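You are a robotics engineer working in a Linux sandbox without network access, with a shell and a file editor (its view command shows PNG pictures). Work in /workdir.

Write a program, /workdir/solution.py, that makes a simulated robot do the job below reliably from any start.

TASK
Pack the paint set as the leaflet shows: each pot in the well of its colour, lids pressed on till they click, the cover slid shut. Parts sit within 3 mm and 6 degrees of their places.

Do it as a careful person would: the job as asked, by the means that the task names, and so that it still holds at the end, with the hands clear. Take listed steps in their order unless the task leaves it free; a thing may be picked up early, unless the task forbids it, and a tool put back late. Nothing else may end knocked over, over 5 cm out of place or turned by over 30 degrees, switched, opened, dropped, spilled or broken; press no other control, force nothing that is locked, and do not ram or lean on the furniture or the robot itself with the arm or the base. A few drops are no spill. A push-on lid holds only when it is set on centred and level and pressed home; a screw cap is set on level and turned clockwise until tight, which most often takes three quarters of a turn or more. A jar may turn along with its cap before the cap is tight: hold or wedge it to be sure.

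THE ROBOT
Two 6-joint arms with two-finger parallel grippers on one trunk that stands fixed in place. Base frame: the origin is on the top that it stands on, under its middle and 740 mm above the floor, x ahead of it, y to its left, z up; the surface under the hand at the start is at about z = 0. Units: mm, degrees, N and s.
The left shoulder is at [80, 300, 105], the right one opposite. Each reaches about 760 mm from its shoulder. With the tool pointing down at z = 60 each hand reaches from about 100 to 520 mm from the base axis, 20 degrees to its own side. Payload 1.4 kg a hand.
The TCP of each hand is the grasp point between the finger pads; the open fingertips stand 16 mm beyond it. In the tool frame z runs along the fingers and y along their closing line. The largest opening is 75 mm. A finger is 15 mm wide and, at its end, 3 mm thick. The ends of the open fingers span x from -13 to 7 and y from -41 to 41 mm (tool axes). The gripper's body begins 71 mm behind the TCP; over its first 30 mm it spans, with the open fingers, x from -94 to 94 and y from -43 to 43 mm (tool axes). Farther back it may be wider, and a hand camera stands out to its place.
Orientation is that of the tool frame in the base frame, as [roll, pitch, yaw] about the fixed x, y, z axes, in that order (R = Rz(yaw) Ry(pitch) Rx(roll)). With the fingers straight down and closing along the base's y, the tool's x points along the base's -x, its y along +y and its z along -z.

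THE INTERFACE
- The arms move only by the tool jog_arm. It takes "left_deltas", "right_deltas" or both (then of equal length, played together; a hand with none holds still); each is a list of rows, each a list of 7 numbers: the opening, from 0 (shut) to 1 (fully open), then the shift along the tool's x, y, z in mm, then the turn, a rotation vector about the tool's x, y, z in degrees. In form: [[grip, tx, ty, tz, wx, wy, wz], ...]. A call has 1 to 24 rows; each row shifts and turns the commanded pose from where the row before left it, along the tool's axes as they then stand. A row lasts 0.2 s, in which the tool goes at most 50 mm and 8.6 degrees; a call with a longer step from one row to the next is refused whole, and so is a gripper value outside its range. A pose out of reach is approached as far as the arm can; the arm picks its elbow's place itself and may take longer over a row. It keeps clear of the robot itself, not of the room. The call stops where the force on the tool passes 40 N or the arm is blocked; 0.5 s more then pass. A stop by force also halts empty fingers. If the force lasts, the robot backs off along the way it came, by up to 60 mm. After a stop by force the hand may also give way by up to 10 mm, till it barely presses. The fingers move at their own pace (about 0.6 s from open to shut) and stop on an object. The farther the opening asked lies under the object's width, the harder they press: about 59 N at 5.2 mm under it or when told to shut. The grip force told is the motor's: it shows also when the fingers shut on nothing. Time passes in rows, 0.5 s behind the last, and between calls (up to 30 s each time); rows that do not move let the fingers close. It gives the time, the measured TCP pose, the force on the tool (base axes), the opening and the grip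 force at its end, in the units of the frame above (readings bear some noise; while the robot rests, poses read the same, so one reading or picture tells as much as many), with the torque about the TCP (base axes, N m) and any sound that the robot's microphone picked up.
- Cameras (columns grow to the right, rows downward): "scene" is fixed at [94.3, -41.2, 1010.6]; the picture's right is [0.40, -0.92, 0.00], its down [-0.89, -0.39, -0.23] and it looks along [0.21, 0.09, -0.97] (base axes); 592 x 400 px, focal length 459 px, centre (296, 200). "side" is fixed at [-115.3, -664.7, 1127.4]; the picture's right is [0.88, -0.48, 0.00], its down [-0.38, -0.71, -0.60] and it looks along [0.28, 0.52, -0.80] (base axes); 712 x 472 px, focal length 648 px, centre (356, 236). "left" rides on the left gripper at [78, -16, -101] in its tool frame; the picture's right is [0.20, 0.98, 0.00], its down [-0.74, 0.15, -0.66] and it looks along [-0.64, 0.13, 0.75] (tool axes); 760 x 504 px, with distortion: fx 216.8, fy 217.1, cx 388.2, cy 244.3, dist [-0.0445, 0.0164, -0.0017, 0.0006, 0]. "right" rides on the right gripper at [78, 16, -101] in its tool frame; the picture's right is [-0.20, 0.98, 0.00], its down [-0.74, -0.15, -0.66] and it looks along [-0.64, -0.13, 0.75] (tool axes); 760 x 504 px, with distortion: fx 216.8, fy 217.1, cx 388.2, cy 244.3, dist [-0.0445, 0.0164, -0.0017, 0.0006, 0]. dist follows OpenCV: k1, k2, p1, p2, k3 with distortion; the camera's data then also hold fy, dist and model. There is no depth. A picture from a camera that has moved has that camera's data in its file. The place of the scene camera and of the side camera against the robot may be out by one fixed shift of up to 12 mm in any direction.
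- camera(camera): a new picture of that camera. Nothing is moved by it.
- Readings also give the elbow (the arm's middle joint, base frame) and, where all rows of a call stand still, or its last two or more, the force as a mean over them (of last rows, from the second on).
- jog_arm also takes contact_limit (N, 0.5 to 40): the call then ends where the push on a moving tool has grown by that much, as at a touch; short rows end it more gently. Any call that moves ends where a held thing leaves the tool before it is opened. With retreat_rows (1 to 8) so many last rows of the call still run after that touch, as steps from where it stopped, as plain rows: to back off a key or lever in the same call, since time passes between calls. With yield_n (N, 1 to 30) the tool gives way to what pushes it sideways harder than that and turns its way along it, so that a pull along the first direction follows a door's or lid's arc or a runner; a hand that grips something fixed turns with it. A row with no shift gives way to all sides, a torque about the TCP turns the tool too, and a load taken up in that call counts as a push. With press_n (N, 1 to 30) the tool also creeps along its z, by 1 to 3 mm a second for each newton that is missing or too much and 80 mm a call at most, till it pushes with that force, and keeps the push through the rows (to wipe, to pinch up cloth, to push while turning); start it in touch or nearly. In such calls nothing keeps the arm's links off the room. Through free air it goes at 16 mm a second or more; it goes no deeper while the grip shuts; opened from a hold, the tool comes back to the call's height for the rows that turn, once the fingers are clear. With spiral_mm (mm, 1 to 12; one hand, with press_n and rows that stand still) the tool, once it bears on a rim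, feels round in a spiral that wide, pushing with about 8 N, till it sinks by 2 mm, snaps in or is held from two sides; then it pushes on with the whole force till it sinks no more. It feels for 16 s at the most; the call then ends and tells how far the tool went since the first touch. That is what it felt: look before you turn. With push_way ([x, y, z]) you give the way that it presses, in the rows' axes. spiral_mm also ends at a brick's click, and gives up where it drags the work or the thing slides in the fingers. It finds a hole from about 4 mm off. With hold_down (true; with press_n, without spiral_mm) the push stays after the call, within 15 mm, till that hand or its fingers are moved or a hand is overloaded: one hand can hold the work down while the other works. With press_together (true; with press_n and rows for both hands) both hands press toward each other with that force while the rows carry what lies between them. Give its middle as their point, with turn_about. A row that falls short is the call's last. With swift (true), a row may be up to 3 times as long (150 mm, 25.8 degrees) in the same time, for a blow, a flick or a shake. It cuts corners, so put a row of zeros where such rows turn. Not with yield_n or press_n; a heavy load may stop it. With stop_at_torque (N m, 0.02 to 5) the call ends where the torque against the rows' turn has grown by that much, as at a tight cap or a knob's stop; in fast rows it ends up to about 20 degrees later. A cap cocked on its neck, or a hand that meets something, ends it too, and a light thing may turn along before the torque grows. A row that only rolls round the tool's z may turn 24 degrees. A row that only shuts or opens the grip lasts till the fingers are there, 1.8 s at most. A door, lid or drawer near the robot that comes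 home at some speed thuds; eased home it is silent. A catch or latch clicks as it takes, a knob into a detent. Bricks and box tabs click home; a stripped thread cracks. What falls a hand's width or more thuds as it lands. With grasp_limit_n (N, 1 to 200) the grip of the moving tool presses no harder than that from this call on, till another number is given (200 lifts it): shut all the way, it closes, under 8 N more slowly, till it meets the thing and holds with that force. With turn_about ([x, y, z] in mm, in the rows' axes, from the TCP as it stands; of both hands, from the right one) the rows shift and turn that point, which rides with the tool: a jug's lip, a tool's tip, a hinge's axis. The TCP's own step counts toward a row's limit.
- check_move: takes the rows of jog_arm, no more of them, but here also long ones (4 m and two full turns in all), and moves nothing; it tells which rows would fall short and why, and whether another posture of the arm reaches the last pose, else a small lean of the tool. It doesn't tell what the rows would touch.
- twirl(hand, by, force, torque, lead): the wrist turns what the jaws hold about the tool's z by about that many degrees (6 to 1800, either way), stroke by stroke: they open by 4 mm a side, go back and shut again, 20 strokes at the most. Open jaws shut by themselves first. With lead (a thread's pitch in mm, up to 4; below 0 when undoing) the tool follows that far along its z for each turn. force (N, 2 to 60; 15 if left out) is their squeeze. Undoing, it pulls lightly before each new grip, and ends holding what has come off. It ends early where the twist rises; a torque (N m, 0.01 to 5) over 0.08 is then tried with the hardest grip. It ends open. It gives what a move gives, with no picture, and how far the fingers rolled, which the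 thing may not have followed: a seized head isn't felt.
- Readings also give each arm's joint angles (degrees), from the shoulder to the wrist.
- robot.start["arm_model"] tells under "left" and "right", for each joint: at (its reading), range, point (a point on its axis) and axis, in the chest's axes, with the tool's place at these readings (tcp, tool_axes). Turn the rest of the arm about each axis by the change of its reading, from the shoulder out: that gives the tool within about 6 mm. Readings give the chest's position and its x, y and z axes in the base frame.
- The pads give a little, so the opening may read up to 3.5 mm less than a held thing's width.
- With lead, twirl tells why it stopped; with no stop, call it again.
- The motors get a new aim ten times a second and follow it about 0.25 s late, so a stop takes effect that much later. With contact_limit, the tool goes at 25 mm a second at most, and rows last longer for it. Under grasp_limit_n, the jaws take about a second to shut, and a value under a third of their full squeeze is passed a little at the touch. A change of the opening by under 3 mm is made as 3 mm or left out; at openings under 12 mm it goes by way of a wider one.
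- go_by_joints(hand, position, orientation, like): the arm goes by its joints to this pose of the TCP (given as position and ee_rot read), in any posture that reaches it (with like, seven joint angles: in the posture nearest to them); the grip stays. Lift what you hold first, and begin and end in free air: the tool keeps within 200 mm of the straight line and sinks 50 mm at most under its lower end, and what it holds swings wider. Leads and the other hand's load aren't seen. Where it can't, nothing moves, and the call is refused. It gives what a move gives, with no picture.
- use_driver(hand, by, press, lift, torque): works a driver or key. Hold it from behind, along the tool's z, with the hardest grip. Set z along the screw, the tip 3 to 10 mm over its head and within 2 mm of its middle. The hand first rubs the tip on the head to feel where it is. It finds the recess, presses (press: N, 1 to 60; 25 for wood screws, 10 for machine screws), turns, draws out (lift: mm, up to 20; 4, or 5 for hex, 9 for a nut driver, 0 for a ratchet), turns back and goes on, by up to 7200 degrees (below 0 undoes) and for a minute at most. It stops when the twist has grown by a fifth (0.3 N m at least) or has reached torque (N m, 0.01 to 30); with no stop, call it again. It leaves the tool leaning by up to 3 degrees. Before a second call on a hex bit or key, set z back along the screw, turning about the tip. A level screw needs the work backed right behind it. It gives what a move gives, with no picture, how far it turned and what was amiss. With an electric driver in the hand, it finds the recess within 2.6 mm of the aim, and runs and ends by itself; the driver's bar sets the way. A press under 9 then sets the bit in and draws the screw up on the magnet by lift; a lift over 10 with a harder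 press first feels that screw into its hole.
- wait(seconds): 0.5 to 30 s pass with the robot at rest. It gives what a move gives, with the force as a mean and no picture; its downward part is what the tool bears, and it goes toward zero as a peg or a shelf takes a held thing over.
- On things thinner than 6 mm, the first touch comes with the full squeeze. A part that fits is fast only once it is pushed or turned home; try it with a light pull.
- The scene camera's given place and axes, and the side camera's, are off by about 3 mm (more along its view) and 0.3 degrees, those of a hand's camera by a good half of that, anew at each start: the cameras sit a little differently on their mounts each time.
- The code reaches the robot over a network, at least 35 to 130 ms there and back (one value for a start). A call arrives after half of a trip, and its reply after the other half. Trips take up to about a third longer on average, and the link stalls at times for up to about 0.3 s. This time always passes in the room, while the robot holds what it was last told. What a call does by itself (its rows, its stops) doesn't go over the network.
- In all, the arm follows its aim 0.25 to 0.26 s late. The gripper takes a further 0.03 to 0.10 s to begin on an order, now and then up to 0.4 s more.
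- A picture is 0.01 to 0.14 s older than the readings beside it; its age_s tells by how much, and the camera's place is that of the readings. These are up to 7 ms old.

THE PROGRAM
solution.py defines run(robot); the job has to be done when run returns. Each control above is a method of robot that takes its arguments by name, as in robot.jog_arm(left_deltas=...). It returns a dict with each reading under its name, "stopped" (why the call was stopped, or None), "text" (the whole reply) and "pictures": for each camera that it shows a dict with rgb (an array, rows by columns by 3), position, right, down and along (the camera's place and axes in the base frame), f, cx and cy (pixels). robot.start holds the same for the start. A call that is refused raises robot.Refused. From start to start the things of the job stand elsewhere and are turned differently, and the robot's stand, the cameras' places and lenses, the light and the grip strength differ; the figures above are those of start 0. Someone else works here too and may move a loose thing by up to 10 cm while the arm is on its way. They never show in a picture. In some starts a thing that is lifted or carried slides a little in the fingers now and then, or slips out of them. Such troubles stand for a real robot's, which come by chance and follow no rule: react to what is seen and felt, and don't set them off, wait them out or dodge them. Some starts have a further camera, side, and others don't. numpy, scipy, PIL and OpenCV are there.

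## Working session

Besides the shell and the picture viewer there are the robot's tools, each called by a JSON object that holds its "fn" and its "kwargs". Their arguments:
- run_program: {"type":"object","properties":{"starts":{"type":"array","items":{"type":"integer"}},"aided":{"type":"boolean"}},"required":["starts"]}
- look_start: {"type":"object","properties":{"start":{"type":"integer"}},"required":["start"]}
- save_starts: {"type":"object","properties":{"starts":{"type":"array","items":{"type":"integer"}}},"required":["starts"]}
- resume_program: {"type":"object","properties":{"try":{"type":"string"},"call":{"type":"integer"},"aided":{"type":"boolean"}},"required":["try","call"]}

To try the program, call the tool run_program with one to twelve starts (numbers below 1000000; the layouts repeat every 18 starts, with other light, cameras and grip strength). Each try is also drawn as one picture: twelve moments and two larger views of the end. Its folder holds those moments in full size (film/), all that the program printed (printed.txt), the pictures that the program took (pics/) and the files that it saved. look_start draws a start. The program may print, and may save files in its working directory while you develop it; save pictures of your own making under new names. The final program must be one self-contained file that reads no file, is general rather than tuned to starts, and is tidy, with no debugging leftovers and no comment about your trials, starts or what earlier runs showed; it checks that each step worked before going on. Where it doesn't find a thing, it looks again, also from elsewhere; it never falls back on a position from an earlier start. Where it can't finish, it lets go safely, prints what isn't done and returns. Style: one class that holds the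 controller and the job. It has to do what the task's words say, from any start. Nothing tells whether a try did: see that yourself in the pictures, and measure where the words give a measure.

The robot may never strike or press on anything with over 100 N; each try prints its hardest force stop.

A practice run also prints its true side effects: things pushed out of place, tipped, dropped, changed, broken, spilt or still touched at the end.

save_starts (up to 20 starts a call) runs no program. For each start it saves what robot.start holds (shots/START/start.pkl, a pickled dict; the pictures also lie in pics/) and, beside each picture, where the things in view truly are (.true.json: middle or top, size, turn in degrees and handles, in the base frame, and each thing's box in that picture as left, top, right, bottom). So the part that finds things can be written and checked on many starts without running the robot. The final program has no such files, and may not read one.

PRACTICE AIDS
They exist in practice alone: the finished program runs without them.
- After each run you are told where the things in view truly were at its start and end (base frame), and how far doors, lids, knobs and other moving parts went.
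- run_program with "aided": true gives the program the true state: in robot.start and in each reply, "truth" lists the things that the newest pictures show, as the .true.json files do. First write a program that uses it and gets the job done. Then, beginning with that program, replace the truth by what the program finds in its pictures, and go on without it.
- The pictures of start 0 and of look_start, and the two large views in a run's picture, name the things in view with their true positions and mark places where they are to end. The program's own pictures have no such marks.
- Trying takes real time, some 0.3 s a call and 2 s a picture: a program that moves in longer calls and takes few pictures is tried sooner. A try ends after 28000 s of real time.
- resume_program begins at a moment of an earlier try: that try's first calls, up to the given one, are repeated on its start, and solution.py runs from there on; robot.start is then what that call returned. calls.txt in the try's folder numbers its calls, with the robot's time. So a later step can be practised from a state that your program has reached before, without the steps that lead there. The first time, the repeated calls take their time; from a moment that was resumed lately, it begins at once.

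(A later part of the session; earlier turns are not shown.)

```bash
cd /workdir; sed -n 420,475p src/p4_robot.py; cat runs/023_start36/dev.txt | cut -c1-220
```

```text
        tools = levelled(pose) @ part.ways[:, None] @ part.holds[:, None]
        return np.array([self.merits(arm, part, tools, 1, part.widths + 7, solids) for arm in self.arms])

    def best_plan(self, thing, takes, puts):
        """Chooses the arm and the hold from their merits at both ends, and shuns those that have failed."""
        values = np.minimum(takes.max(1), puts.max(1)) * thing.liking
        for arm, row in zip(self.arms, values):
            row *= 1 if arm is self.working else 0.9
            for failed in self.failures:
                if failed.arm is arm and failed.thing is thing:
                    row *= np.interp(np.abs(np.arange(len(row)) - failed.hold), (0, 2), (0.6, 1))
        side, hold = np.unravel_index(values.argmax(), values.shape)
        return Record(thing=thing, value=values.max(), arm=self.arms[side], hold=hold, goal=None,
                      stance=takes[side, :, hold].argmax(), way=puts[side, :, hold].argmax())

    def free_places(self, thing, centre, movable=()):
        """Poses on the table with room for a thing: first those near centre, with few of the movable things in the way."""
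        step = 25 if thing is self.case else 35
        poses = at(*grid(range(60, 500, step), range(-750, 450, step), [0], range(0, thing.shape.period or 1, 15)).T)
        crowded = lambda blocks: clearance(apply(poses, footprint(thing.shape)), blocks, 25).min(1) < 18
        poses = poses[~crowded(self.taken_room(thing, *movable))]
        cost = gap(poses, centre) + np.abs(wrap(yaw_of(poses) - yaw_of(centre))) * (thing is self.case)
        return poses[np.argsort(cost + sum(150 * crowded([block_of(t.shape, t.pose)]) for t in movable))]

    def plan_shift(self, thing, places, use):
        """A plan to set a thing down at one of some places; use rates a place, and may stop at a given lower bound."""
        takes = self.table_merits(thing, levelled(thing.pose))
        best, most = self.best_plan(thing, takes, 0 * takes), self.best_plan(thing, takes, takes).value
        for pose in places:
            if best.value >= 0.85 * min(0.75, most):
                break
            plan = self.best_plan(thing, takes, self.table_merits(thing, pose))
            if plan.value > best.value:
                plan.value, plan.goal = min(plan.value, use(pose, best.value)), stances(thing, pose)[plan.way]
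                best = max(best, plan, key=lambda entry: entry.value)
        return best

    def plan_part(self, part):
        """A plan to bring a part home, or else to a place from where that can be done."""
        puts = self.case_merits(part, self.case.pose, self.obstacles(part))
        direct = lambda pose: self.best_plan(part, self.table_merits(part, pose), puts)
        plan = direct(levelled(self.place_of(part), part.seat[2, 3] if part.holder else 0))
        if plan.value < TIGHT and part.kind != "divider" and puts.max() > 1.5 * plan.value:
            relay = self.plan_shift(part, self.free_places(part, (part.pose + self.case.pose) / 2)[:1000], lambda pose, _: direct(pose).value)
            return relay if relay.value > 1.5 * plan.value else plan
        return plan

    def plan_case(self, parts):
        """If some of the parts cannot be brought home: a plan to move the case, or a thing that is in its way."""
        loose = [part for part in self.standing() if not part.holder and part.kind not in ("case", "rack")]
        fixed, order = self.obstacles(self.case, *loose), list(parts)
        takes = {part.name: self.table_merits(part, self.place_of(part)) for part in parts if part.holder}

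        def use(pose, bound):
            least, solids = 1.0, fixed + moved(pose, self.case.shape.solids)
            for part in order:
7   locate rack 1 0.8 [294 313   0   0]
7   locate case 1 0.8 [314  84   0 -84]
7   locate cover 1 0.85 [ 264 -297    0   97]
7   locate red pot 1 0.72 [445 -46   0   0]
7   locate yellow pot 1 0.72 None
9   locate yellow pot 3 0.72 None
12   locate yellow pot 4 0.72 None
14   locate yellow pot 6 0.72 [444 154   0   0]
14   locate green pot 6 0.72 [ 351 -138    0    0]
14   locate blue pot 6 0.72 [108  82   0   0]
14   locate brush 6 0.86 [259 -70   0  15]
14   locate lid of the red pot 6 0.89 [ 55 -69   0   0]
14   locate lid of the yellow pot 6 0.89 [124  16   0   0]
14   locate lid of the green pot 6 0.89 [ 223 -151    0    0]
14   locate lid of the blue pot 6 0.89 [447 260   0   0]
23   spot case OK 485 0.95 [ 8.3 -0.5  3.1  1.  -0.1 -2.4] z 3.1
29   spot case OK 528 0.96 [-3.   4.6  1.8  0.6 -0.   0.3] z 1.8
31   spot case OK 599 0.9 [ 7.9 -1.4  2.   0.3 -1.1 -0.7] z 2.0
33   spot case OK 470 0.95 [-1.   0.2  4.1  0.9 -0.9  0.5] z 4.1
35 calibrated left [-0.  -0.7  0.8  0.4  0.5  2.2] [  78.6  -15.  -102.8] 7
39   locate case 1 0.8 [314  84   0 -84]
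39 shift [ 0.1 -1.6]
39 # mark long divider
39 == long divider left lean 6 hold 0 val 0.98 from [294 312   3   0] goal None case [314  82   0 -84]
41   spot rack OK 563 0.97 [ 0.2  1.1 -1.1  1.   0.4 -0.7] z -1.1
43   spot rack OK 498 0.93 [-0.5 -0.1  0.2 -0.1  0.   0.1] z -1.0
47   load 48 1.0 [-0.1  0.3 -0.1 -0.  -0.1 -0.1] slid -2 w 2.9
49   watch [-3.5  0.1 55.8  0.2 -0.  14.7] case 501 0.86 3.5 | load 48 0.96 [-0.1  0.2  0.  -0.  -0.1 -0.1] slid -1 w 2.9 trim [-0.3 -0.7  1.9]
51   watch [-0.3 -2.8 26.3 -0.5  0.1 -0.4] case 498 0.95 0.8 | load 48 0.96 [-0.1  0.2 -0.1 -0.  -0.1 -0.1] slid -1 w 2.9 trim [ 0.5 -0.9  2. ]
52   push [-0.8  0.3 13.1 -0.3  0.2  0.2] F [2.2, -2.4, 2.5]
53   push [ 0.  -0.5 -1.2 -0.2  0.2 -0.3] F [0.0, 0.1, 4.0]
54   watch [-0.1  0.  -0.9 -0.3  0.2 -0.2] case 411 0.95 0.8 | load 42 1.0 [ 0.2  0.3 -0.3 -0.  -0.1 -0.1] slid 1 w 2.9 trim [ 0.5 -0.9  2. ]
57 # mark short divider 1
57 == short divider 1 left lean 6 hold 0 val 0.98 from [293 278   1   0] goal None case [313  80   0 -85]
59   spot rack OK 390 0.98 [ 0.7  1.3  0.6 -0.2 -0.1  0.3] z -0.3
61   spot rack OK 369 0.93 [-0.4 -1.1 -0.6 -0.1  0.  -0. ] z -1.0
65   load 50 0.95 [ 0.3  0.3  0.6 -0.1 -0.  -0.1] slid -1 w 2.9
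67   watch [-0.1 -2.  56.7 -0.5  0.4 20.2] case 618 0.96 2.2 | load 50 0.97 [ 0.3  0.3  0.5 -0.2 -0.1 -0.1] slid -1 w 2.9 trim [ 0.6 -0.6  1.5]
69   watch [ 0.8  0.8 26.5  0.3  0.2  0. ] case 635 0.96 1.4 | load 42 0.96 [ 0.3  0.3  0.5 -0.  -0.  -0.1] slid 1 w 2.9 trim [ 0.2 -0.4  1.6]
70   push [-0.3  0.7 13.   0.1  0.1  0.2] F [0.8, -0.6, 2.4]
71   push [-0.3  0.8 -1.   0.2  0.1  0. ] F [0.9, -0.7, 5.3]
72   watch [ 0.1  0.2 -0.5  0.3  0.1 -0.2] case 553 0.99 0.9 | load 22 1.0 [ 0.4  0.3  0.4 -0.  -0.  -0.1] slid 1 w 2.9 trim [ 0.2 -0.4  1.6]
75 # mark short divider 2
75 == short divider 2 left lean 6 hold 0 val 0.97 from [294 243   1   0] goal None case [312  81  -2 -85]
77   spot rack OK 291 0.99 [ 1.  -0.1  0.8 -0.2 -0.2  0. ] z -0.2
79   spot rack OK 273 0.97 [-0.5 -0.5 -0.4  0.1  0.1 -0.1] z -0.6
83   load 50 0.89 [ 0.8  0.3  0.6 -0.2 -0.1  0. ] slid 1 w 2.9
85   watch [-2.1 -0.8 54.6 -0.   0.4 20.2] case 707 0.93 0.9 | load 50 0.91 [ 0.8  0.3  0.7 -0.2 -0.1  0. ] slid 2 w 2.9 trim [ 0.4 -0.2  1.7]
87   watch [ 0.8 -0.1 26.2  0.4  0.3  0.1] case 714 0.97 1.1 | load 42 0.95 [ 0.8  0.4  0.5 -0.1 -0.1  0. ] slid 1 w 2.9 trim [0.  0.3 1.7]
88   push [ 0.3  0.6 12.9  0.1  0.2  0.1] F [1.0, -0.4, 2.5]
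89   push [-0.3  0.5 -1.9  0.4  0.4 -0. ] F [1.5, -1.7, 4.7]
90   watch [ 0.2  0.1 -1.2  0.5  0.4 -0.1] case 605 0.97 0.8 | load 22 1.0 [ 0.7  0.4  0.7  0.  -0.   0. ] slid 3 w 2.9 trim [0.  0.3 1.7]
93 # mark short divider 3
93 == short divider 3 left lean 12 hold 0 val 0.94 from [294 207   1   0] goal None case [312  81  -1 -85]
95   spot rack OK 217 0.98 [ 0.  -0.1  1.2 -0.6 -0.   0.2] z 0.6
97   spot rack OK 196 0.95 [-0.2 -0.  -0.9  0.4  0.  -0. ] z -0.2
101   load 48 0.94 [ 0.   0.2 -0.1 -0.2 -0.1 -0. ] slid 1 w 2.9
103   watch [ -0.7  -0.   54.1   0.1   0.2 -20.1] case 804 0.98 1.3 | load 48 0.96 [ 0.1  0.2 -0.2 -0.2 -0.1 -0. ] slid -1 w 2.9 trim [-0.  -0.2  1. ]
105   watch [-0.3 -0.9 27.7  0.3 -0.  -0.1] case 774 0.96 1.4 | load 36 1.0 [ 0.1  0.3 -0.2 -0.  -0.1 -0. ] slid -0 w 2.9 trim [-0.2 -0.1  0.7]
106   push [-1.  -0.2 12.5  0.4  0.1 -0.2] F [-3.7, 3.4, 1.0]
107   push [-1.  -0.5 -0.8 -0.   0.2  0. ] F [2.0, -2.4, 6.1]
108   watch [-0.4  0.1 -0.   0.1  0.3  0.2] case 652 0.97 1.2 | load 18 0.87 [-0.   0.3 -0.1 -0.  -0.  -0. ] slid 0 w 2.9 trim [-0.2 -0.1  0.7]
111 # mark red pot
111 == red pot right lean 30 hold 0 val 0.73 from [445 -48   0   0] goal None case [313  81  -1 -85]
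121   spot case OK 702 0.91 [-9.4  2.4 12.5  1.8  1.3  1.4] z 12.5
123   spot case OK 784 0.95 [-2.4 -1.3  7.2  1.5  1.5  0.6] z 7.2
125   spot case OK 858 0.94 [-0.4 -2.   5.7  1.   1.5  0.2] z 5.7
127   spot case OK 873 0.96 [ 5.5  3.4  5.6  1.6  1.  -0.8] z 5.6
129   spot case OK 830 0.97 [-0.7 -3.   6.   1.   1.3  0.4] z 6.0
131   spot case OK 818 0.95 [-2.  -0.2  7.2  1.2  1.3  0.2] z 7.2
133   spot case OK 533 0.94 [-1.  -0.8  6.   1.   1.6  0. ] z 6.0
133 calibrated right [ 0.  -0.7  1.1  1.3 -0.  -1.3] [ 78.1  17.1 -99.2] 7
133 == red pot right lean 30 hold 0 val 0.81 from [445 -48   0   0] goal None case [307  81   0 -84]
135   spot red pot OK 127 0.92 [-7.8  0.3 -6.7 -0.6  0.1 -0. ] z -6.7
137   spot red pot FAIL 126 0.48 [-0.3  0.9  5.9  0.2  0.6  0. ] z -0.8
137 >> red pot: the red pot is not where it was
143   locate case 1 0.8 [313  83   0 -85]
143   locate cover 1 0.85 [ 265 -299    0   97]
143   locate red pot 1 0.72 [446 -48   0   0]
143   locate yellow pot 1 0.72 None
145   locate yellow pot 3 0.72 None
148   locate yellow pot 4 0.72 None
150   locate yellow pot 6 0.72 [444 160   0   0]
150   locate green pot 6 0.72 [ 351 -139    0    0]
150   locate blue pot 6 0.72 [109  81   0   0]
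150   locate brush 6 0.86 [260 -71   0  15]
150   locate lid of the red pot 6 0.89 [ 55 -71   0   0]
150   locate lid of the yellow pot 6 0.89 [ 223 -153    0    0]
150   locate lid of the green pot 6 0.89 [124  14   0   0]
150   locate lid of the blue pot 6 0.89 [447 258   0   0]
152 == red pot left lean 24 hold 0 val 0.52 from [446 -48   0   0] goal None case [313  83   0 -85]
155   spot red pot OK 128 0.87 [ 0.  -4.3 -5.7  0.1 -0.4 -0. ] z -5.7
157   spot red pot OK 126 0.85 [ 0.8 -0.8 -0.2  0.   0.  -0. ] z -5.8
161   load 81 0.95 [ 1.7  0.4  3.3 -0.2  0.1 -0. ] slid 18 w 28.8
163   watch [-2.6 -2.5 63.3 -0.2  0.2  0.2] case 543 0.95 1.1 | load 82 0.83 [-0.4  0.1  0.1  0.1  0.   0. ] slid -1 w 28.8 trim [ 0.8 -0.2  0.7]
165   watch [-1.3 -0.6 11.3 -0.4  0.3  0.1] case 337 0.93 2.5 | load 43 0.83 [-0.2 -0.1  0.1  0.2  0.   0. ] slid 1 w 28.8 trim [1.3 0.  1.3]
166   push [-0.   0.3  4.  -0.3 -0.1  0.3] F [1.0, 0.5, 8.6]
167   wiggle (4, 4, 0) [ 1.4  1.5 -1.2 -0.2 -0.4 -0.2] F [-4.7, 0.9, 0.1]
168   watch [ 3.3  0.5 -1.4 -0.3 -0.4 -0.2] case 241 0.94 2.2 | load 0 0.0 [ 0.  0.  0. -0. -0. -0.] slid nan w 28.8 trim [1.3 0.  1.3]
170   watch [ 0.9  0.8 13.2 -0.1  0.  -0.2] case 366 0.93 0.7 | load 50 0.91 [-0.2 -0.1  0.1  0.   0.  -0. ] slid 0 w 28.8 trim [0.7 0.3 0.6]
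171   push [ 0.  -0.2  3.5 -0.5  0.2  0.5] F [0.3, -1.0, 8.6]
172   wiggle (4, 4, 0) [ 2.2  3.4  3.9  0.9 -0.7  0.1] F [-4.4, 0.8, 0.5]
173   watch [ 1.2  5.   4.6  1.1 -0.7  0.3] case 301 0.92 2.2 | load 27 0.91 [-0.   0.2  0.1  0.   0.   0. ] slid 0 w 28.4 trim [0.7 0.3 0.6]
175   watch [-0.8 -0.5 11.4 -0.1  0.2 -0.1] case 339 0.94 0.5 | load 42 0.86 [-0.3 -0.1  0.2  0.1 -0.2  0. ] slid 0 w 28.4 trim [0.6 0.3 0.6]
176   push [-1.7 -1.1  3.6 -0.6  0.2  0.2] F [-1.0, 0.0, 8.9]
177   wiggle (4, 4, 0) [ 1.2  1.2 -2.  -0.2 -0.4 -0.1] F [-3.8, 1.4, 0.1]
178   watch [ 3.3  0.4 -1.4 -0.3 -0.4 -0.3] case 241 0.94 2.3 | load 0 0.0 [-0.  0.  0. -0. -0.  0.] slid nan w 28.4 trim [0.6 0.3 0.6]
180   watch [-1.8 -0.1 11.5  0.2  0.3  0.1] case 335 0.95 1.4 | load 43 0.87 [-0.2 -0.2  0.2  0.2 -0.   0. ] slid -2 w 28.4 trim [ 0.5 -0.6  0.5]
181   push [ 0.5 -0.6  3.2 -0.3  0.2  0.1] F [-0.1, 0.4, 8.3]
182   wiggle (4, 4, 0) [ 2.7  2.3  3.4  0.6 -0.6 -0.1] F [-4.5, 1.7, 3.1]
183   watch [ 1.8  4.   4.5  0.5 -0.6  0.3] case 297 0.91 2.4 | load 27 0.91 [-0.   0.3  0.1  0.   0.   0. ] slid -1 w 28.4 trim [ 0.5 -0.6  0.5]
183 >> red pot: the red pot does not go into its place
191 == red pot left lean 6 hold 0 val 0.93 from [203 156   0 -15] goal None case [312  83  -2 -85]
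193   spot red pot OK 126 0.95 [-0.8  1.3 -2.6 -0.3 -0.2 -0. ] z -2.6
195   spot red pot OK 126 0.83 [-0.5  0.1  0.6 -0.1  0.1  0. ] z -2.0
199   load 83 0.87 [ 0.1  0.6 -0.  -0.2 -0.1  0. ] slid 1 w 28.8
201   watch [ 0.  -2.5 60.3 -0.1  0.6 -0.1] case 502 0.92 2.6 | load 82 0.91 [-0.5  0.7  0.6  0.   0.   0. ] slid 5 w 28.8 trim [ 0.7 -0.2  0.6]
203   watch [-1.7  0.6 11.4 -0.2  0.2 -0.3] case 299 0.92 1.1 | load 57 0.95 [-0.3  0.6  0.6 -0.  -0.2  0. ] slid 1 w 28.8 trim [ 0.8 -0.7  0.9]
204   push [-1.1 -1.8  3.8 -0.3  0.3  0. ] F [4.0, -2.0, 8.5]
205   wiggle (4, 4, 0) [-2.1  0.8  3.6  0.2  0.2  0.2] F [-5.3, 2.6, 2.5]
206   watch [-2.3  0.9  3.4  0.4  0.4  0.3] case 278 0.91 0.4 | load 35 0.83 [-0.1  0.8  0.3  0.2 -0.1  0. ] slid -3 w 28.8 trim [ 0.8 -0.7  0.9]
208   watch [-0.6  0.4 14.2 -0.2 -0.  -0.3] case 303 0.93 1.3 | load 62 0.94 [-0.5  0.7  0.7  0.1 -0.1  0. ] slid -3 w 28.8 trim [ 0.8 -0.5 -0.1]
209   push [-1.1 -0.6  2.9 -0.1  0.4  0.2] F [3.7, -2.4, 8.2]
210   wiggle (4, 4, 0) [-2.   0.4  2.8 -0.   0.4  0.1] F [-5.2, 1.7, 3.4]
211   watch [-0.7 -0.2  3.1  0.1  0.5 -0. ] case 283 0.91 1.4 | load 43 0.79 [0.  0.8 0.1 0.1 0.1 0. ] slid -1 w 28.8 trim [ 0.8 -0.5 -0.1]
213   watch [ 0.4  1.  11.1 -0.2 -0.  -0.1] case 299 0.92 1.0 | load 62 0.94 [-0.2  0.7  0.5  0.1 -0.1  0. ] slid -2 w 28.8 trim [ 0.3 -0.5  0.1]
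214   push [ 0.5 -0.1  2.8  0.1  0.2  0.1] F [1.3, -0.9, 6.8]
215   wiggle (4, 4, 0) [-0.4  0.1  2.9  0.2  0.1  0.3] F [-5.3, 1.9, 1.5]
216   watch [-0.4  0.6  3.2  0.2  0.2  0.4] case 282 0.91 0.7 | load 43 0.77 [0.1 0.8 0.1 0.1 0.1 0. ] slid -1 w 28.8 trim [ 0.3 -0.5  0.1]
218   watch [-0.8 -0.4 11.8 -0.2  0.  -0.1] case 301 0.9 0.4 | load 59 0.93 [-0.1  0.7  0.5  0.  -0.2  0. ] slid 1 w 28.8 trim [ 0.3 -0.8  0. ]
219   push [-0.7 -1.1  2.6 -0.   0.2  0.2] F [-0.1, -0.3, 6.9]
220   wiggle (4, 4, 0) [-0.4 -0.4  2.7  0.1  0.1  0.3] F [-3.5, 0.9, 3.0]
221   watch [-1.   0.1  3.2  0.2  0.3  0.4] case 283 0.92 1.1 | load 41 0.78 [-0.   0.8  0.2  0.1  0.1  0. ] slid -4 w 28.8 trim [ 0.3 -0.8  0. ]
221 >> red pot: the red pot does not go into its place
229 == red pot left lean 12 hold 0 val 0.75 from [197 162   0 -15] goal None case [314  83  -1 -85]
231   spot red pot OK 126 0.91 [ 2.  -1.1 -2.5  0.2 -0.5 -0. ] z -2.5
233   spot red pot OK 126 0.89 [ 0.4 -1.   1.2  0.  -0.  -0. ] z -1.2
237   load 83 0.88 [ 0.2  0.6  0.2  0.1 -0.1  0. ] slid 0 w 28.8
239   watch [ 0.3 -1.3 62.3 -0.2  0.2  0. ] case 560 0.94 1.8 | load 83 0.83 [-0.2  0.6  0.4  0.2  0.2  0. ] slid 3 w 28.8 trim [ 0.3 -1.   0.6]
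241   watch [-1.7  0.1 11.4 -0.9  0.1  0.1] case 321 0.9 1.2 | load 51 0.76 [ 0.2  0.3  0.4 -0.1 -0.1  0. ] slid 1 w 28.8 trim [ 0.5 -1.5  0.8]
242   push [-1.  -0.9  3.8 -0.4  0.7  0.5] F [0.7, 0.1, 7.8]
243   wiggle (4, 4, 0) [-0.1  0.9  3.7  0.3  0.2  0.2] F [-1.9, 0.4, 4.4]
244   watch [-0.8  1.7  3.7  0.4  0.2  0.4] case 283 0.93 1.1 | load 32 0.81 [ 0.   0.5  0.3  0.1 -0.   0. ] slid 1 w 28.8 trim [ 0.5 -1.5  0.8]
246   watch [-1.1  0.5 11.2 -0.1  0.4 -0.2] case 319 0.89 1.1 | load 51 0.84 [ 0.2  0.4  0.3  0.  -0.   0. ] slid 1 w 28.8 trim [ 0.3 -1.7  0.7]
247   push [-0.2 -0.1  2.7 -0.3  0.4  0.2] F [2.0, -0.5, 7.5]
248   wiggle (4, 4, 0) [ 1.4  0.6 -2.7 -0.2 -0.1 -0.3] F [-3.0, 1.4, -0.6]
249   watch [ 2.4  0.5 -1.7 -0.1 -0.1 -0.5] case 268 0.93 1.2 | load 30 0.8 [0.4 0.4 0.7 0.  0.1 0. ] slid 3 w 28.8 trim [ 0.3 -1.7  0.7]
252 # mark yellow pot
252 == yellow pot left lean 12 hold 0 val 0.96 from [444 160   0   0] goal None case [313  83  -1 -85]
254   spot yellow pot OK 126 0.85 [12.9 -0.8 -3.5  0.3 -0.3 -0. ] z -3.5
256   spot yellow pot OK 126 0.87 [ 0.6 -1.2 -1.4  0.3  0.2 -0. ] z -5.0
260   load 82 0.92 [0.7 0.7 2.3 0.1 0.2 0. ] slid 9 w 28.8
262   watch [-1.2 -0.9 62.7 -0.2 -0.7 -0. ] case 783 0.89 0.7 | load 84 0.82 [-1.   0.3  4.6  0.  -0.7  0. ] slid 14 w 28.8 trim [ 0.2 -0.4  1.2]
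264   watch [-0.5 -1.6 11.3 -0.6  0.3 -0.1] case 610 0.84 0.5 | load 70 0.86 [ 0.3  0.3 -0.9  0.1  0.4  0. ] slid 3 w 28.8 trim [ 1.  -0.5  1.5]
265   push [-1.6 -2.4  5.2 -0.7  0.5  0.4] F [1.8, -0.8, 7.8]
266   wiggle (4, 4, 0) [ 0.4  1.5 -0.1 -0.3 -0.2 -0.1] F [-5.0, 2.5, -1.1]
267   watch [ 0.7  0.4 -0.1 -0.4 -0.1 -0.3] case 580 0.85 1.1 | load 60 0.75 [ 0.2 -0.3 -0.8 -0.1  0.5 -0. ] slid 10 w 28.8 trim [ 1.  -0.5  1.5]
270 # mark green pot
270 == green pot left lean 24 hold 0 val 0.86 from [ 351 -139    0    0] goal None case [314  83  -1 -85]
272   spot green pot OK 128 0.84 [ 3.  -2.3 -4.3  0.1 -0.2 -0. ] z -4.3
274   spot green pot OK 126 0.89 [ 0.2 -1.8  1.  -1.  -0.3  0. ] z -3.3
278   load 83 0.96 [ 0.8  0.6 -0.1  0.2 -0.1  0. ] slid 1 w 28.4
280   watch [ 0.9 -1.6 61.3 -0.1  0.2 -0.4] case 827 0.85 1.2 | load 84 0.84 [ 0.6  0.3 -0.  -0.  -0.1  0. ] slid -0 w 28.4 trim [ 1.1 -0.8  0.6]
282   watch [-1.4 -0.3 12.5 -0.5  0.5  0.3] case 795 0.78 0.5 | load 66 0.95 [0.1 0.3 0.2 0.  0.1 0. ] slid 0 w 28.4 trim [ 1.3 -0.9  0.8]
283   push [ 1.3  0.2  4.1 -0.1 -0.1 -0.2] F [4.0, -2.2, 8.0]
284   wiggle (4, 4, 0) [ 4.5  4.8  4.   1.1 -1.1 -0. ] F [-4.4, 2.1, 1.8]
285   watch [ 3.3  6.   4.6  1.  -1.2  0. ] case 765 0.78 1.5 | load 61 0.88 [-0.3  0.3  0.4 -0.   0.1  0. ] slid -2 w 28.4 trim [ 1.3 -0.9  0.8]
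287   watch [-1.2  0.2  8.4 -0.3  0.2  0.1] case 792 0.81 0.6 | load 63 0.96 [0.1 0.3 0.2 0.1 0.1 0. ] slid -4 w 28.4 trim [ 1.2 -1.4  1.6]
288   push [ 0.7  1.7  2.7 -0.  -0.2  0.4] F [1.2, -0.1, 6.0]
289   wiggle (4, 4, 0) [ 1.6  0.5 -1.7 -0.2 -0.6 -0.4] F [-5.0, 2.5, -0.8]
290   watch [ 2.3 -0.4 -0.3 -0.4 -0.8 -0.7] case 767 0.75 1.6 | load 60 0.88 [-0.4  0.   0.6 -0.2 -0.1 -0. ] slid -5 w 28.4 trim [ 1.2 -1.4  1.6]
293 # mark blue pot
293 == blue pot left lean 12 hold 0 val 0.96 from [109  81   0   0] goal None case [314  84  -1 -85]
295   spot blue pot OK 126 0.85 [ 7.4 -0.4 -0.3 -0.9 -1.  -0. ] z -0.3
297   spot blue pot OK 126 0.81 [-0.6 -0.2  1.5  0.4  0.2  0. ] z 1.2
301   load 81 0.85 [ 1.1  0.6  1.2  0.3 -0.5  0. ] slid 8 w 28.4
303   watch [ 0.3 -2.4 61.2  0.3  0.2  0.1] case 735 0.85 2.0 | load 81 0.89 [ 0.7  0.9  1.5  0.6 -0.4  0. ] slid 5 w 28.4 trim [ 0.2 -2.2  1.5]
305   watch [-1.4 -0.1 14.  -0.2 -0.5 -0.2] case 689 0.84 0.9 | load 67 0.78 [-0.5  0.7  3.2  0.5 -1.2  0. ] slid 18 w 28.4 trim [ 0.4 -2.   1.5]
306   push [-0.1 -0.9  4.9  0.   0.   0.2] F [0.7, -0.7, 7.0]
307   wiggle (4, 4, 0) [ 1.2  0.3 -0.5 -0.3 -0.3 -0.1] F [-3.5, 3.5, -1.5]
308   watch [ 0.8  0.6 -0.4 -0.4 -0.4 -0.1] case 661 0.81 0.5 | load 57 0.86 [-0.2 -0.1  0.2  0.  -0.   0. ] slid 1 w 28.4 trim [ 0.4 -2.   1.5]
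311 # mark brush
311 == brush left lean 18 hold 0 val 0.56 from [260 -71   0  15] goal None case [315  83  -1 -85]
313   spot brush OK 119 0.82 [-2.9 -3.6  3.3  0.   0.1 -0.1] z 3.3
315   spot brush OK 118 0.81 [ 0.5  0.6 -0.3 -0.   0.6  0.2] z 3.0
319   load 54 0.78 [-0.5  0.2  1.   0.   0.1 -0. ] slid 4 w 10.8
321   watch [-0.4 -1.1 42.9 -0.3  0.4 -0.1] case 1013 0.86 0.7 | load 54 0.83 [-0.9  0.1  1.4  0.   0.2 -0.1] slid 7 w 10.8 trim [ 0.6 -2.7  0.6]
323   watch [-2.6 -0.5 13.6 -0.3  2.   0.4] case 856 0.84 0.6 | load 52 0.77 [-2.5  0.2  2.   0.   1.8  0.3] slid 13 w 10.8 trim [ 1.  -2.9  0.8]
324   push [-1.1 -0.5  0.8 -0.7  0.9 -0.1] F [0.7, -1.3, 5.2]
325   watch [-1.  -0.1  0.8 -0.7  0.7  0.1] case 742 0.86 0.4 | load 38 1.0 [ 0.2  0.2 -0.   0.  -0.2  0.1] slid 2 w 10.8 trim [ 1.  -2.9  0.8]
328 # mark lid of the red pot
328 == lid of the red pot right lean 38 hold 0 val 0.59 from [ 55 -71   0   0] goal None case [314  83   0 -85]
334   spot lid of the red pot OK 74 0.97 [ 4.2  5.1  1.1 -0.6 -1.5  0. ] z 1.1
336   spot lid of the red pot OK 73 0.67 [2.7 0.3 0.3 0.1 1.8 0. ] z 1.4
340   load 41 0.78 [-6.5 -0.1  1.9 -0.3 -2.1 -0. ] slid 20 w 31.3
342   spot case OK 728 0.79 [ 0.3 -6.2 -2.4 -0.4 -0.5  0. ] z -2.6
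342   watch [ 1.7 -4.2 40.6 -0.3 -0.5  0.1] case 728 0.79 6.2 | load 42 0.81 [-0.4  0.1  0.2 -0.  -0.  -0. ] slid 1 w 31.3 trim [1.2 0.3 0.5]
342 >> lid of the red pot: a place is out of the right arm's reach
350 == lid of the red pot left lean 12 hold 0 val 0.86 from [445 124   0  90] goal None case [308  82  -3 -85]
356   spot lid of the red pot OK 73 0.9 [ 4.9  3.5 -2.9  0.1  0.6  0. ] z -2.9
358   spot lid of the red pot OK 73 0.92 [-0.2  1.5  0.1  0.2  0.  -0. ] z -2.8
362   load 41 0.98 [-0.4  0.1  1.2  0.  -0.1  0. ] slid 3 w 31.3
364   spot case OK 824 0.89 [ 0.8  5.9  2.1  0.3  0.6 -0.2] z -0.5
364   watch [-3.5 -6.6 33.6 -1.  -0.2  0.1] case 824 0.89 6.3 | load 40 0.95 [-0.3  0.1  1.   0.  -0.   0. ] slid 4 w 31.3 trim [ 1.3 -1.7  0. ]
366   watch [ 5.2  0.9 20.3  0.4 14.3  0.2] case 726 0.87 2.2 | load 41 1.0 [-0.5  0.1  1.4  0.1 -0.1  0. ] slid 4 w 31.3 trim [ 1.  -1.7 -0.2]
367   push [-1.1  1.   1.5  0.2 -0.  -0.2] F [2.3, -2.1, 2.3]
368   push [ 0.7 -0.3  0.2  0.4 -0.4  0.1] F [-0.7, 1.4, 13.0]
369   !! jog_arm None snap []
369   push [-0.3  0.7 -1.3  0.6 -0.6  0.3] F [1.5, -1.0, 17.8]
372 # mark lid of the yellow pot
372 == lid of the yellow pot left lean 18 hold 0 val 0.76 from [ 223 -153    0    0] goal None case [313  84  -1 -85]
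374   spot lid of the yellow pot OK 73 0.96 [ 1.  -3.2  2.  -0.9 -0.5  0. ] z 2.0
376   spot lid of the yellow pot OK 73 0.97 [-0.4 -1.6  0.1  0.1  0.1  0. ] z 2.2
380   load 41 0.88 [ 0.4  0.1  2.4  0.2 -0.2  0. ] slid 6 w 31.3
382   watch [ 1.6 -2.1 37.1 -0.4  0.5 -0.4] case 1001 0.84 2.6 | load 42 1.0 [ 0.3  0.3  2.4  0.2 -0.2  0. ] slid 7 w 31.3 trim [ 1.  -1.5  0.3]
384   watch [ 0.8  2.3 20.9 -0.5 15.   0.3] case 966 0.83 2.3 | load 41 0.9 [-1.   0.   3.5 -0.   0.1 -0. ] slid 12 w 31.3 trim [ 0.4 -1.8  0.1]
386   watch [ 2.3  0.5 16.9 -0.1 15.1  0. ] case 975 0.85 1.0 | load 41 0.98 [ 0.  0. -0.  0. -0.  0.] slid -0 w 31.3 trim [ 0.  -2.1 -0.2]
387   push [-1.8  0.3  1.7  0.3 -0.2 -0.2] F [2.6, -2.2, 3.4]
388   push [-0.1 -0.8  0.4  0.1 -0.   0.3] F [1.5, -1.0, 12.9]
389   push [-0.  -0.5 -0.3 -0.  -0.4  0.2] F [1.2, 0.8, 18.2]
390   !! jog_arm None snap []
390   push [-0.6 -0.7 -1.8  0.6 -0.8  0.3] F [-5.0, 4.0, 20.2]
393 # mark lid of the green pot
393 == lid of the green pot left lean 6 hold 0 val 0.98 from [124  14   0   0] goal None case [315  82   0 -85]
395   spot lid of the green pot OK 73 0.99 [ 4.  -1.1  3.5 -0.2 -1.5  0. ] z 3.5
397   spot lid of the green pot OK 73 1.0 [-0.4 -0.5  0.2  0.1  0.5  0. ] z 3.7
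401   load 41 0.85 [0.5 0.2 1.  0.1 0.  0. ] slid -2 w 31.3
403   watch [ 1.  -2.9 37.3  0.   0.1 -0.2] case 949 0.85 1.9 | load 40 0.9 [ 0.2  0.   1.4 -0.1  0.  -0. ] slid 3 w 31.3 trim [ 0.6 -2.5  0.2]
405   watch [ -2.9   0.7  16.8  -0.3 -14.7  -0.1] case 938 0.81 1.0 | load 42 1.0 [0.9 0.5 0.3 0.3 0.1 0. ] slid 2 w 31.3 trim [ 0.9 -2.6  0.6]
406   push [ 3.1  1.3  6.   0.8 -0.9  0.1] F [-3.3, 3.3, 2.2]
407   push [ 0.1  0.6 22.5 -0.  -0.2 -0.2] F [-2.0, 1.3, -0.7]
409   watch [ -3.8   0.4  18.5  -0.4 -14.9  -0.2] case 943 0.78 0.2 | load 42 0.98 [0.8 0.4 0.5 0.1 0.1 0. ] slid 1 w 31.3 trim [ 0.6 -2.7  0.9]
410   push [ 1.4 -0.3  1.   0.  -0.3  0.2] F [-3.5, 3.6, -0.2]
411   push [ 0.9  0.8 -0.2  0.2 -0.3  0.1] F [2.4, -2.7, 11.2]
412   push [ 1.7  0.4 -0.5  0.7 -0.9  0.1] F [2.8, -2.6, 13.8]
413   !! jog_arm None snap []
413   push [ 1.1  0.4 -1.9  0.9 -1.1  0.1] F [-0.8, -0.6, 16.5]
416 # mark lid of the blue pot
416 == lid of the blue pot left lean 12 hold 0 val 0.96 from [447 258   0   0] goal None case [315  84  -1 -85]
418   spot lid of the blue pot OK 73 0.93 [-5.8 -1.7 -2.1  0.4  1.   0. ] z -2.1
420   spot lid of the blue pot OK 73 1.0 [-0.9 -2.7 -0.9  0.4 -0.2  0. ] z -3.1
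424   load 41 1.0 [ 0.6  0.1  2.  -0.1 -0.2 -0. ] slid 4 w 31.3
426   watch [-1.8  1.4 36.6  0.3  0.3  0.4] case 814 0.86 2.1 | load 42 0.9 [ 0.4  0.1  2.1 -0.  -0.2  0. ] slid 4 w 31.3 trim [ 0.6 -2.6  0.8]
428   watch [ -1.4  -1.2  18.8  -0.5 -14.8  -0.6] case 782 0.77 2.5 | load 42 0.98 [ 0.6  0.3  1.9 -0.  -0.2  0. ] slid 6 w 31.3 trim [ 0.6 -2.6  0.8]
429   push [ 1.5  0.3  1.4 -0.  -0.4  0.4] F [0.2, 0.6, 1.4]
430   push [ 1.4  1.   0.1  0.2 -0.4  0.2] F [0.4, -0.1, 10.1]
431   push [ 2.   0.3 -0.3  0.5 -0.9  0.2] F [3.4, -2.8, 13.3]
432   !! jog_arm None snap []
432   push [ 1.3  0.5 -2.   0.7 -1.   0.4] F [-1.0, 1.3, 15.1]
435 # mark cover
435 == cover right lean 12 hold 0 val 0.79 from [ 265 -299    0   97] goal None case [315  84  -1 -85]
440   spot cover OK 247 0.84 [-0.7  9.  -1.9  0.8  0.9  0.6] z -1.9
442   spot cover OK 192 0.9 [-0.2  0.7  0.2 -0.   0.2 -0.1] z -1.7
446   load 183 0.92 [ 1.  -0.2  0.1 -0.2 -0.   0.3] slid 1 w 39.2
449   spot case OK 170 0.85 [-1.6 -8.7 -1.1  0.2  0.1  0.3] z -1.8
449   watch [170.3   7.9  22.2  -0.7  -0.4  -0.2] case 170 0.85 9.3 | load 183 0.92 [ 1.  -0.2 -0.  -0.2 -0.1  0.4] slid 2 w 39.2 trim [ 0.5 -0.3  1.6]
451   spot case OK 152 0.93 [ 4.3  0.8  1.8 -0.1 -0.6  0.5] z -0.1
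451   watch [164.7  -3.4   4.   -0.6  -0.4  -0.4] case 152 0.93 4.9 | load 183 0.91 [ 1.  -0.2  0.1 -0.3  0.   0.4] slid 2 w 39.2 trim [ 0.8 -0.1  2.2]
452   push [167.7  -1.7   1.8  -0.6  -0.7  -0.1] F [-3.4, -1.9, 1.7]
453   watch [165.7  -4.4   1.9  -0.3  -0.1  -0.7] case 154 0.92 3.0 | load 183 0.93 [ 1.  -0.2  0.  -0.3  0.2  0.4] slid 2 w 39.2 trim [ 0.8 -0.1  2.2]
454   push [150.4  -2.6   2.5  -0.9  -1.4  -0.3] F [-1.9, -4.7, -0.2]
455   spot case FAIL 132 0.88 [-3.6 -1.4  0.6  0.3  0.8 -0. ] z -0.8
455 >> cover: the case is not where it was
467   locate case 1 0.8 None
469   locate case 3 0.8 None
472   locate case 4 0.8 None
474   locate case 6 0.8 None
477   locate case 7 0.8 None
479   locate case 9 0.8 None
482   locate case 10 0.8 None
484   locate case 12 0.8 None
487   locate case 13 0.8 None
489   locate case 15 0.8 None
489   locate case 15 0.62 [363 -14   0 -98]
489   locate cover 15 0.62 [ 306 -141    0   -2]
493 == cover right lean 18 hold 2 val 0.15 from [ 306 -141    0   -2] goal [ 305 -190    0  165] case [363 -14   0 -98]
496   spot cover FAIL 248 0.54 [ 0.9 -8.3 -1.2 -0.   1.1 -3.1] z -1.2
496   spot cover FAIL 215 0.21 [  4.9 -14.7  -6.    0.1  -0.1   4. ] z -6.0
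496   spot cover FAIL 254 0.22 [ 0.4  2.5  4.  -0.7 -0.5 -0.6] z 4.0
496 >> cover: the cover is not where it was
501   locate case 1 0.8 None
503   locate case 3 0.8 None
506   locate case 4 0.8 None
508   locate case 6 0.8 None
511   locate case 7 0.8 None
513   locate case 9 0.8 None
516   locate case 10 0.8 None
518   locate case 12 0.8 None
521   locate case 13 0.8 None
523   locate case 15 0.8 None
523   locate case 15 0.62 [363 -14   0 -98]
523   locate cover 15 0.62 [ 305 -138    0  179]
527 == cover left lean -32 hold 0 val 0.00 from [ 305 -138    0  179] goal None case [363 -14   0 -98]
527 >> cover: no arm can bring the cover to its place
528   locate case 1 0.8 None
530   locate case 3 0.8 None
533   locate case 4 0.8 None
535   locate case 6 0.8 None
538   locate case 7 0.8 None
540   locate case 9 0.8 None
543   locate case 10 0.8 None
545   locate case 12 0.8 None
548   locate case 13 0.8 None
550   locate case 15 0.8 None
550   locate case 15 0.62 [363 -15   0 -98]
550   locate cover 15 0.62 [ 305 -137    0  180]
554 == cover left lean -32 hold 0 val 0.00 from [ 305 -137    0  180] goal None case [363 -15   0 -98]
554 >> cover: no arm can bring the cover to its place
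554 >> Not done: cover
554 >> real 1481
```

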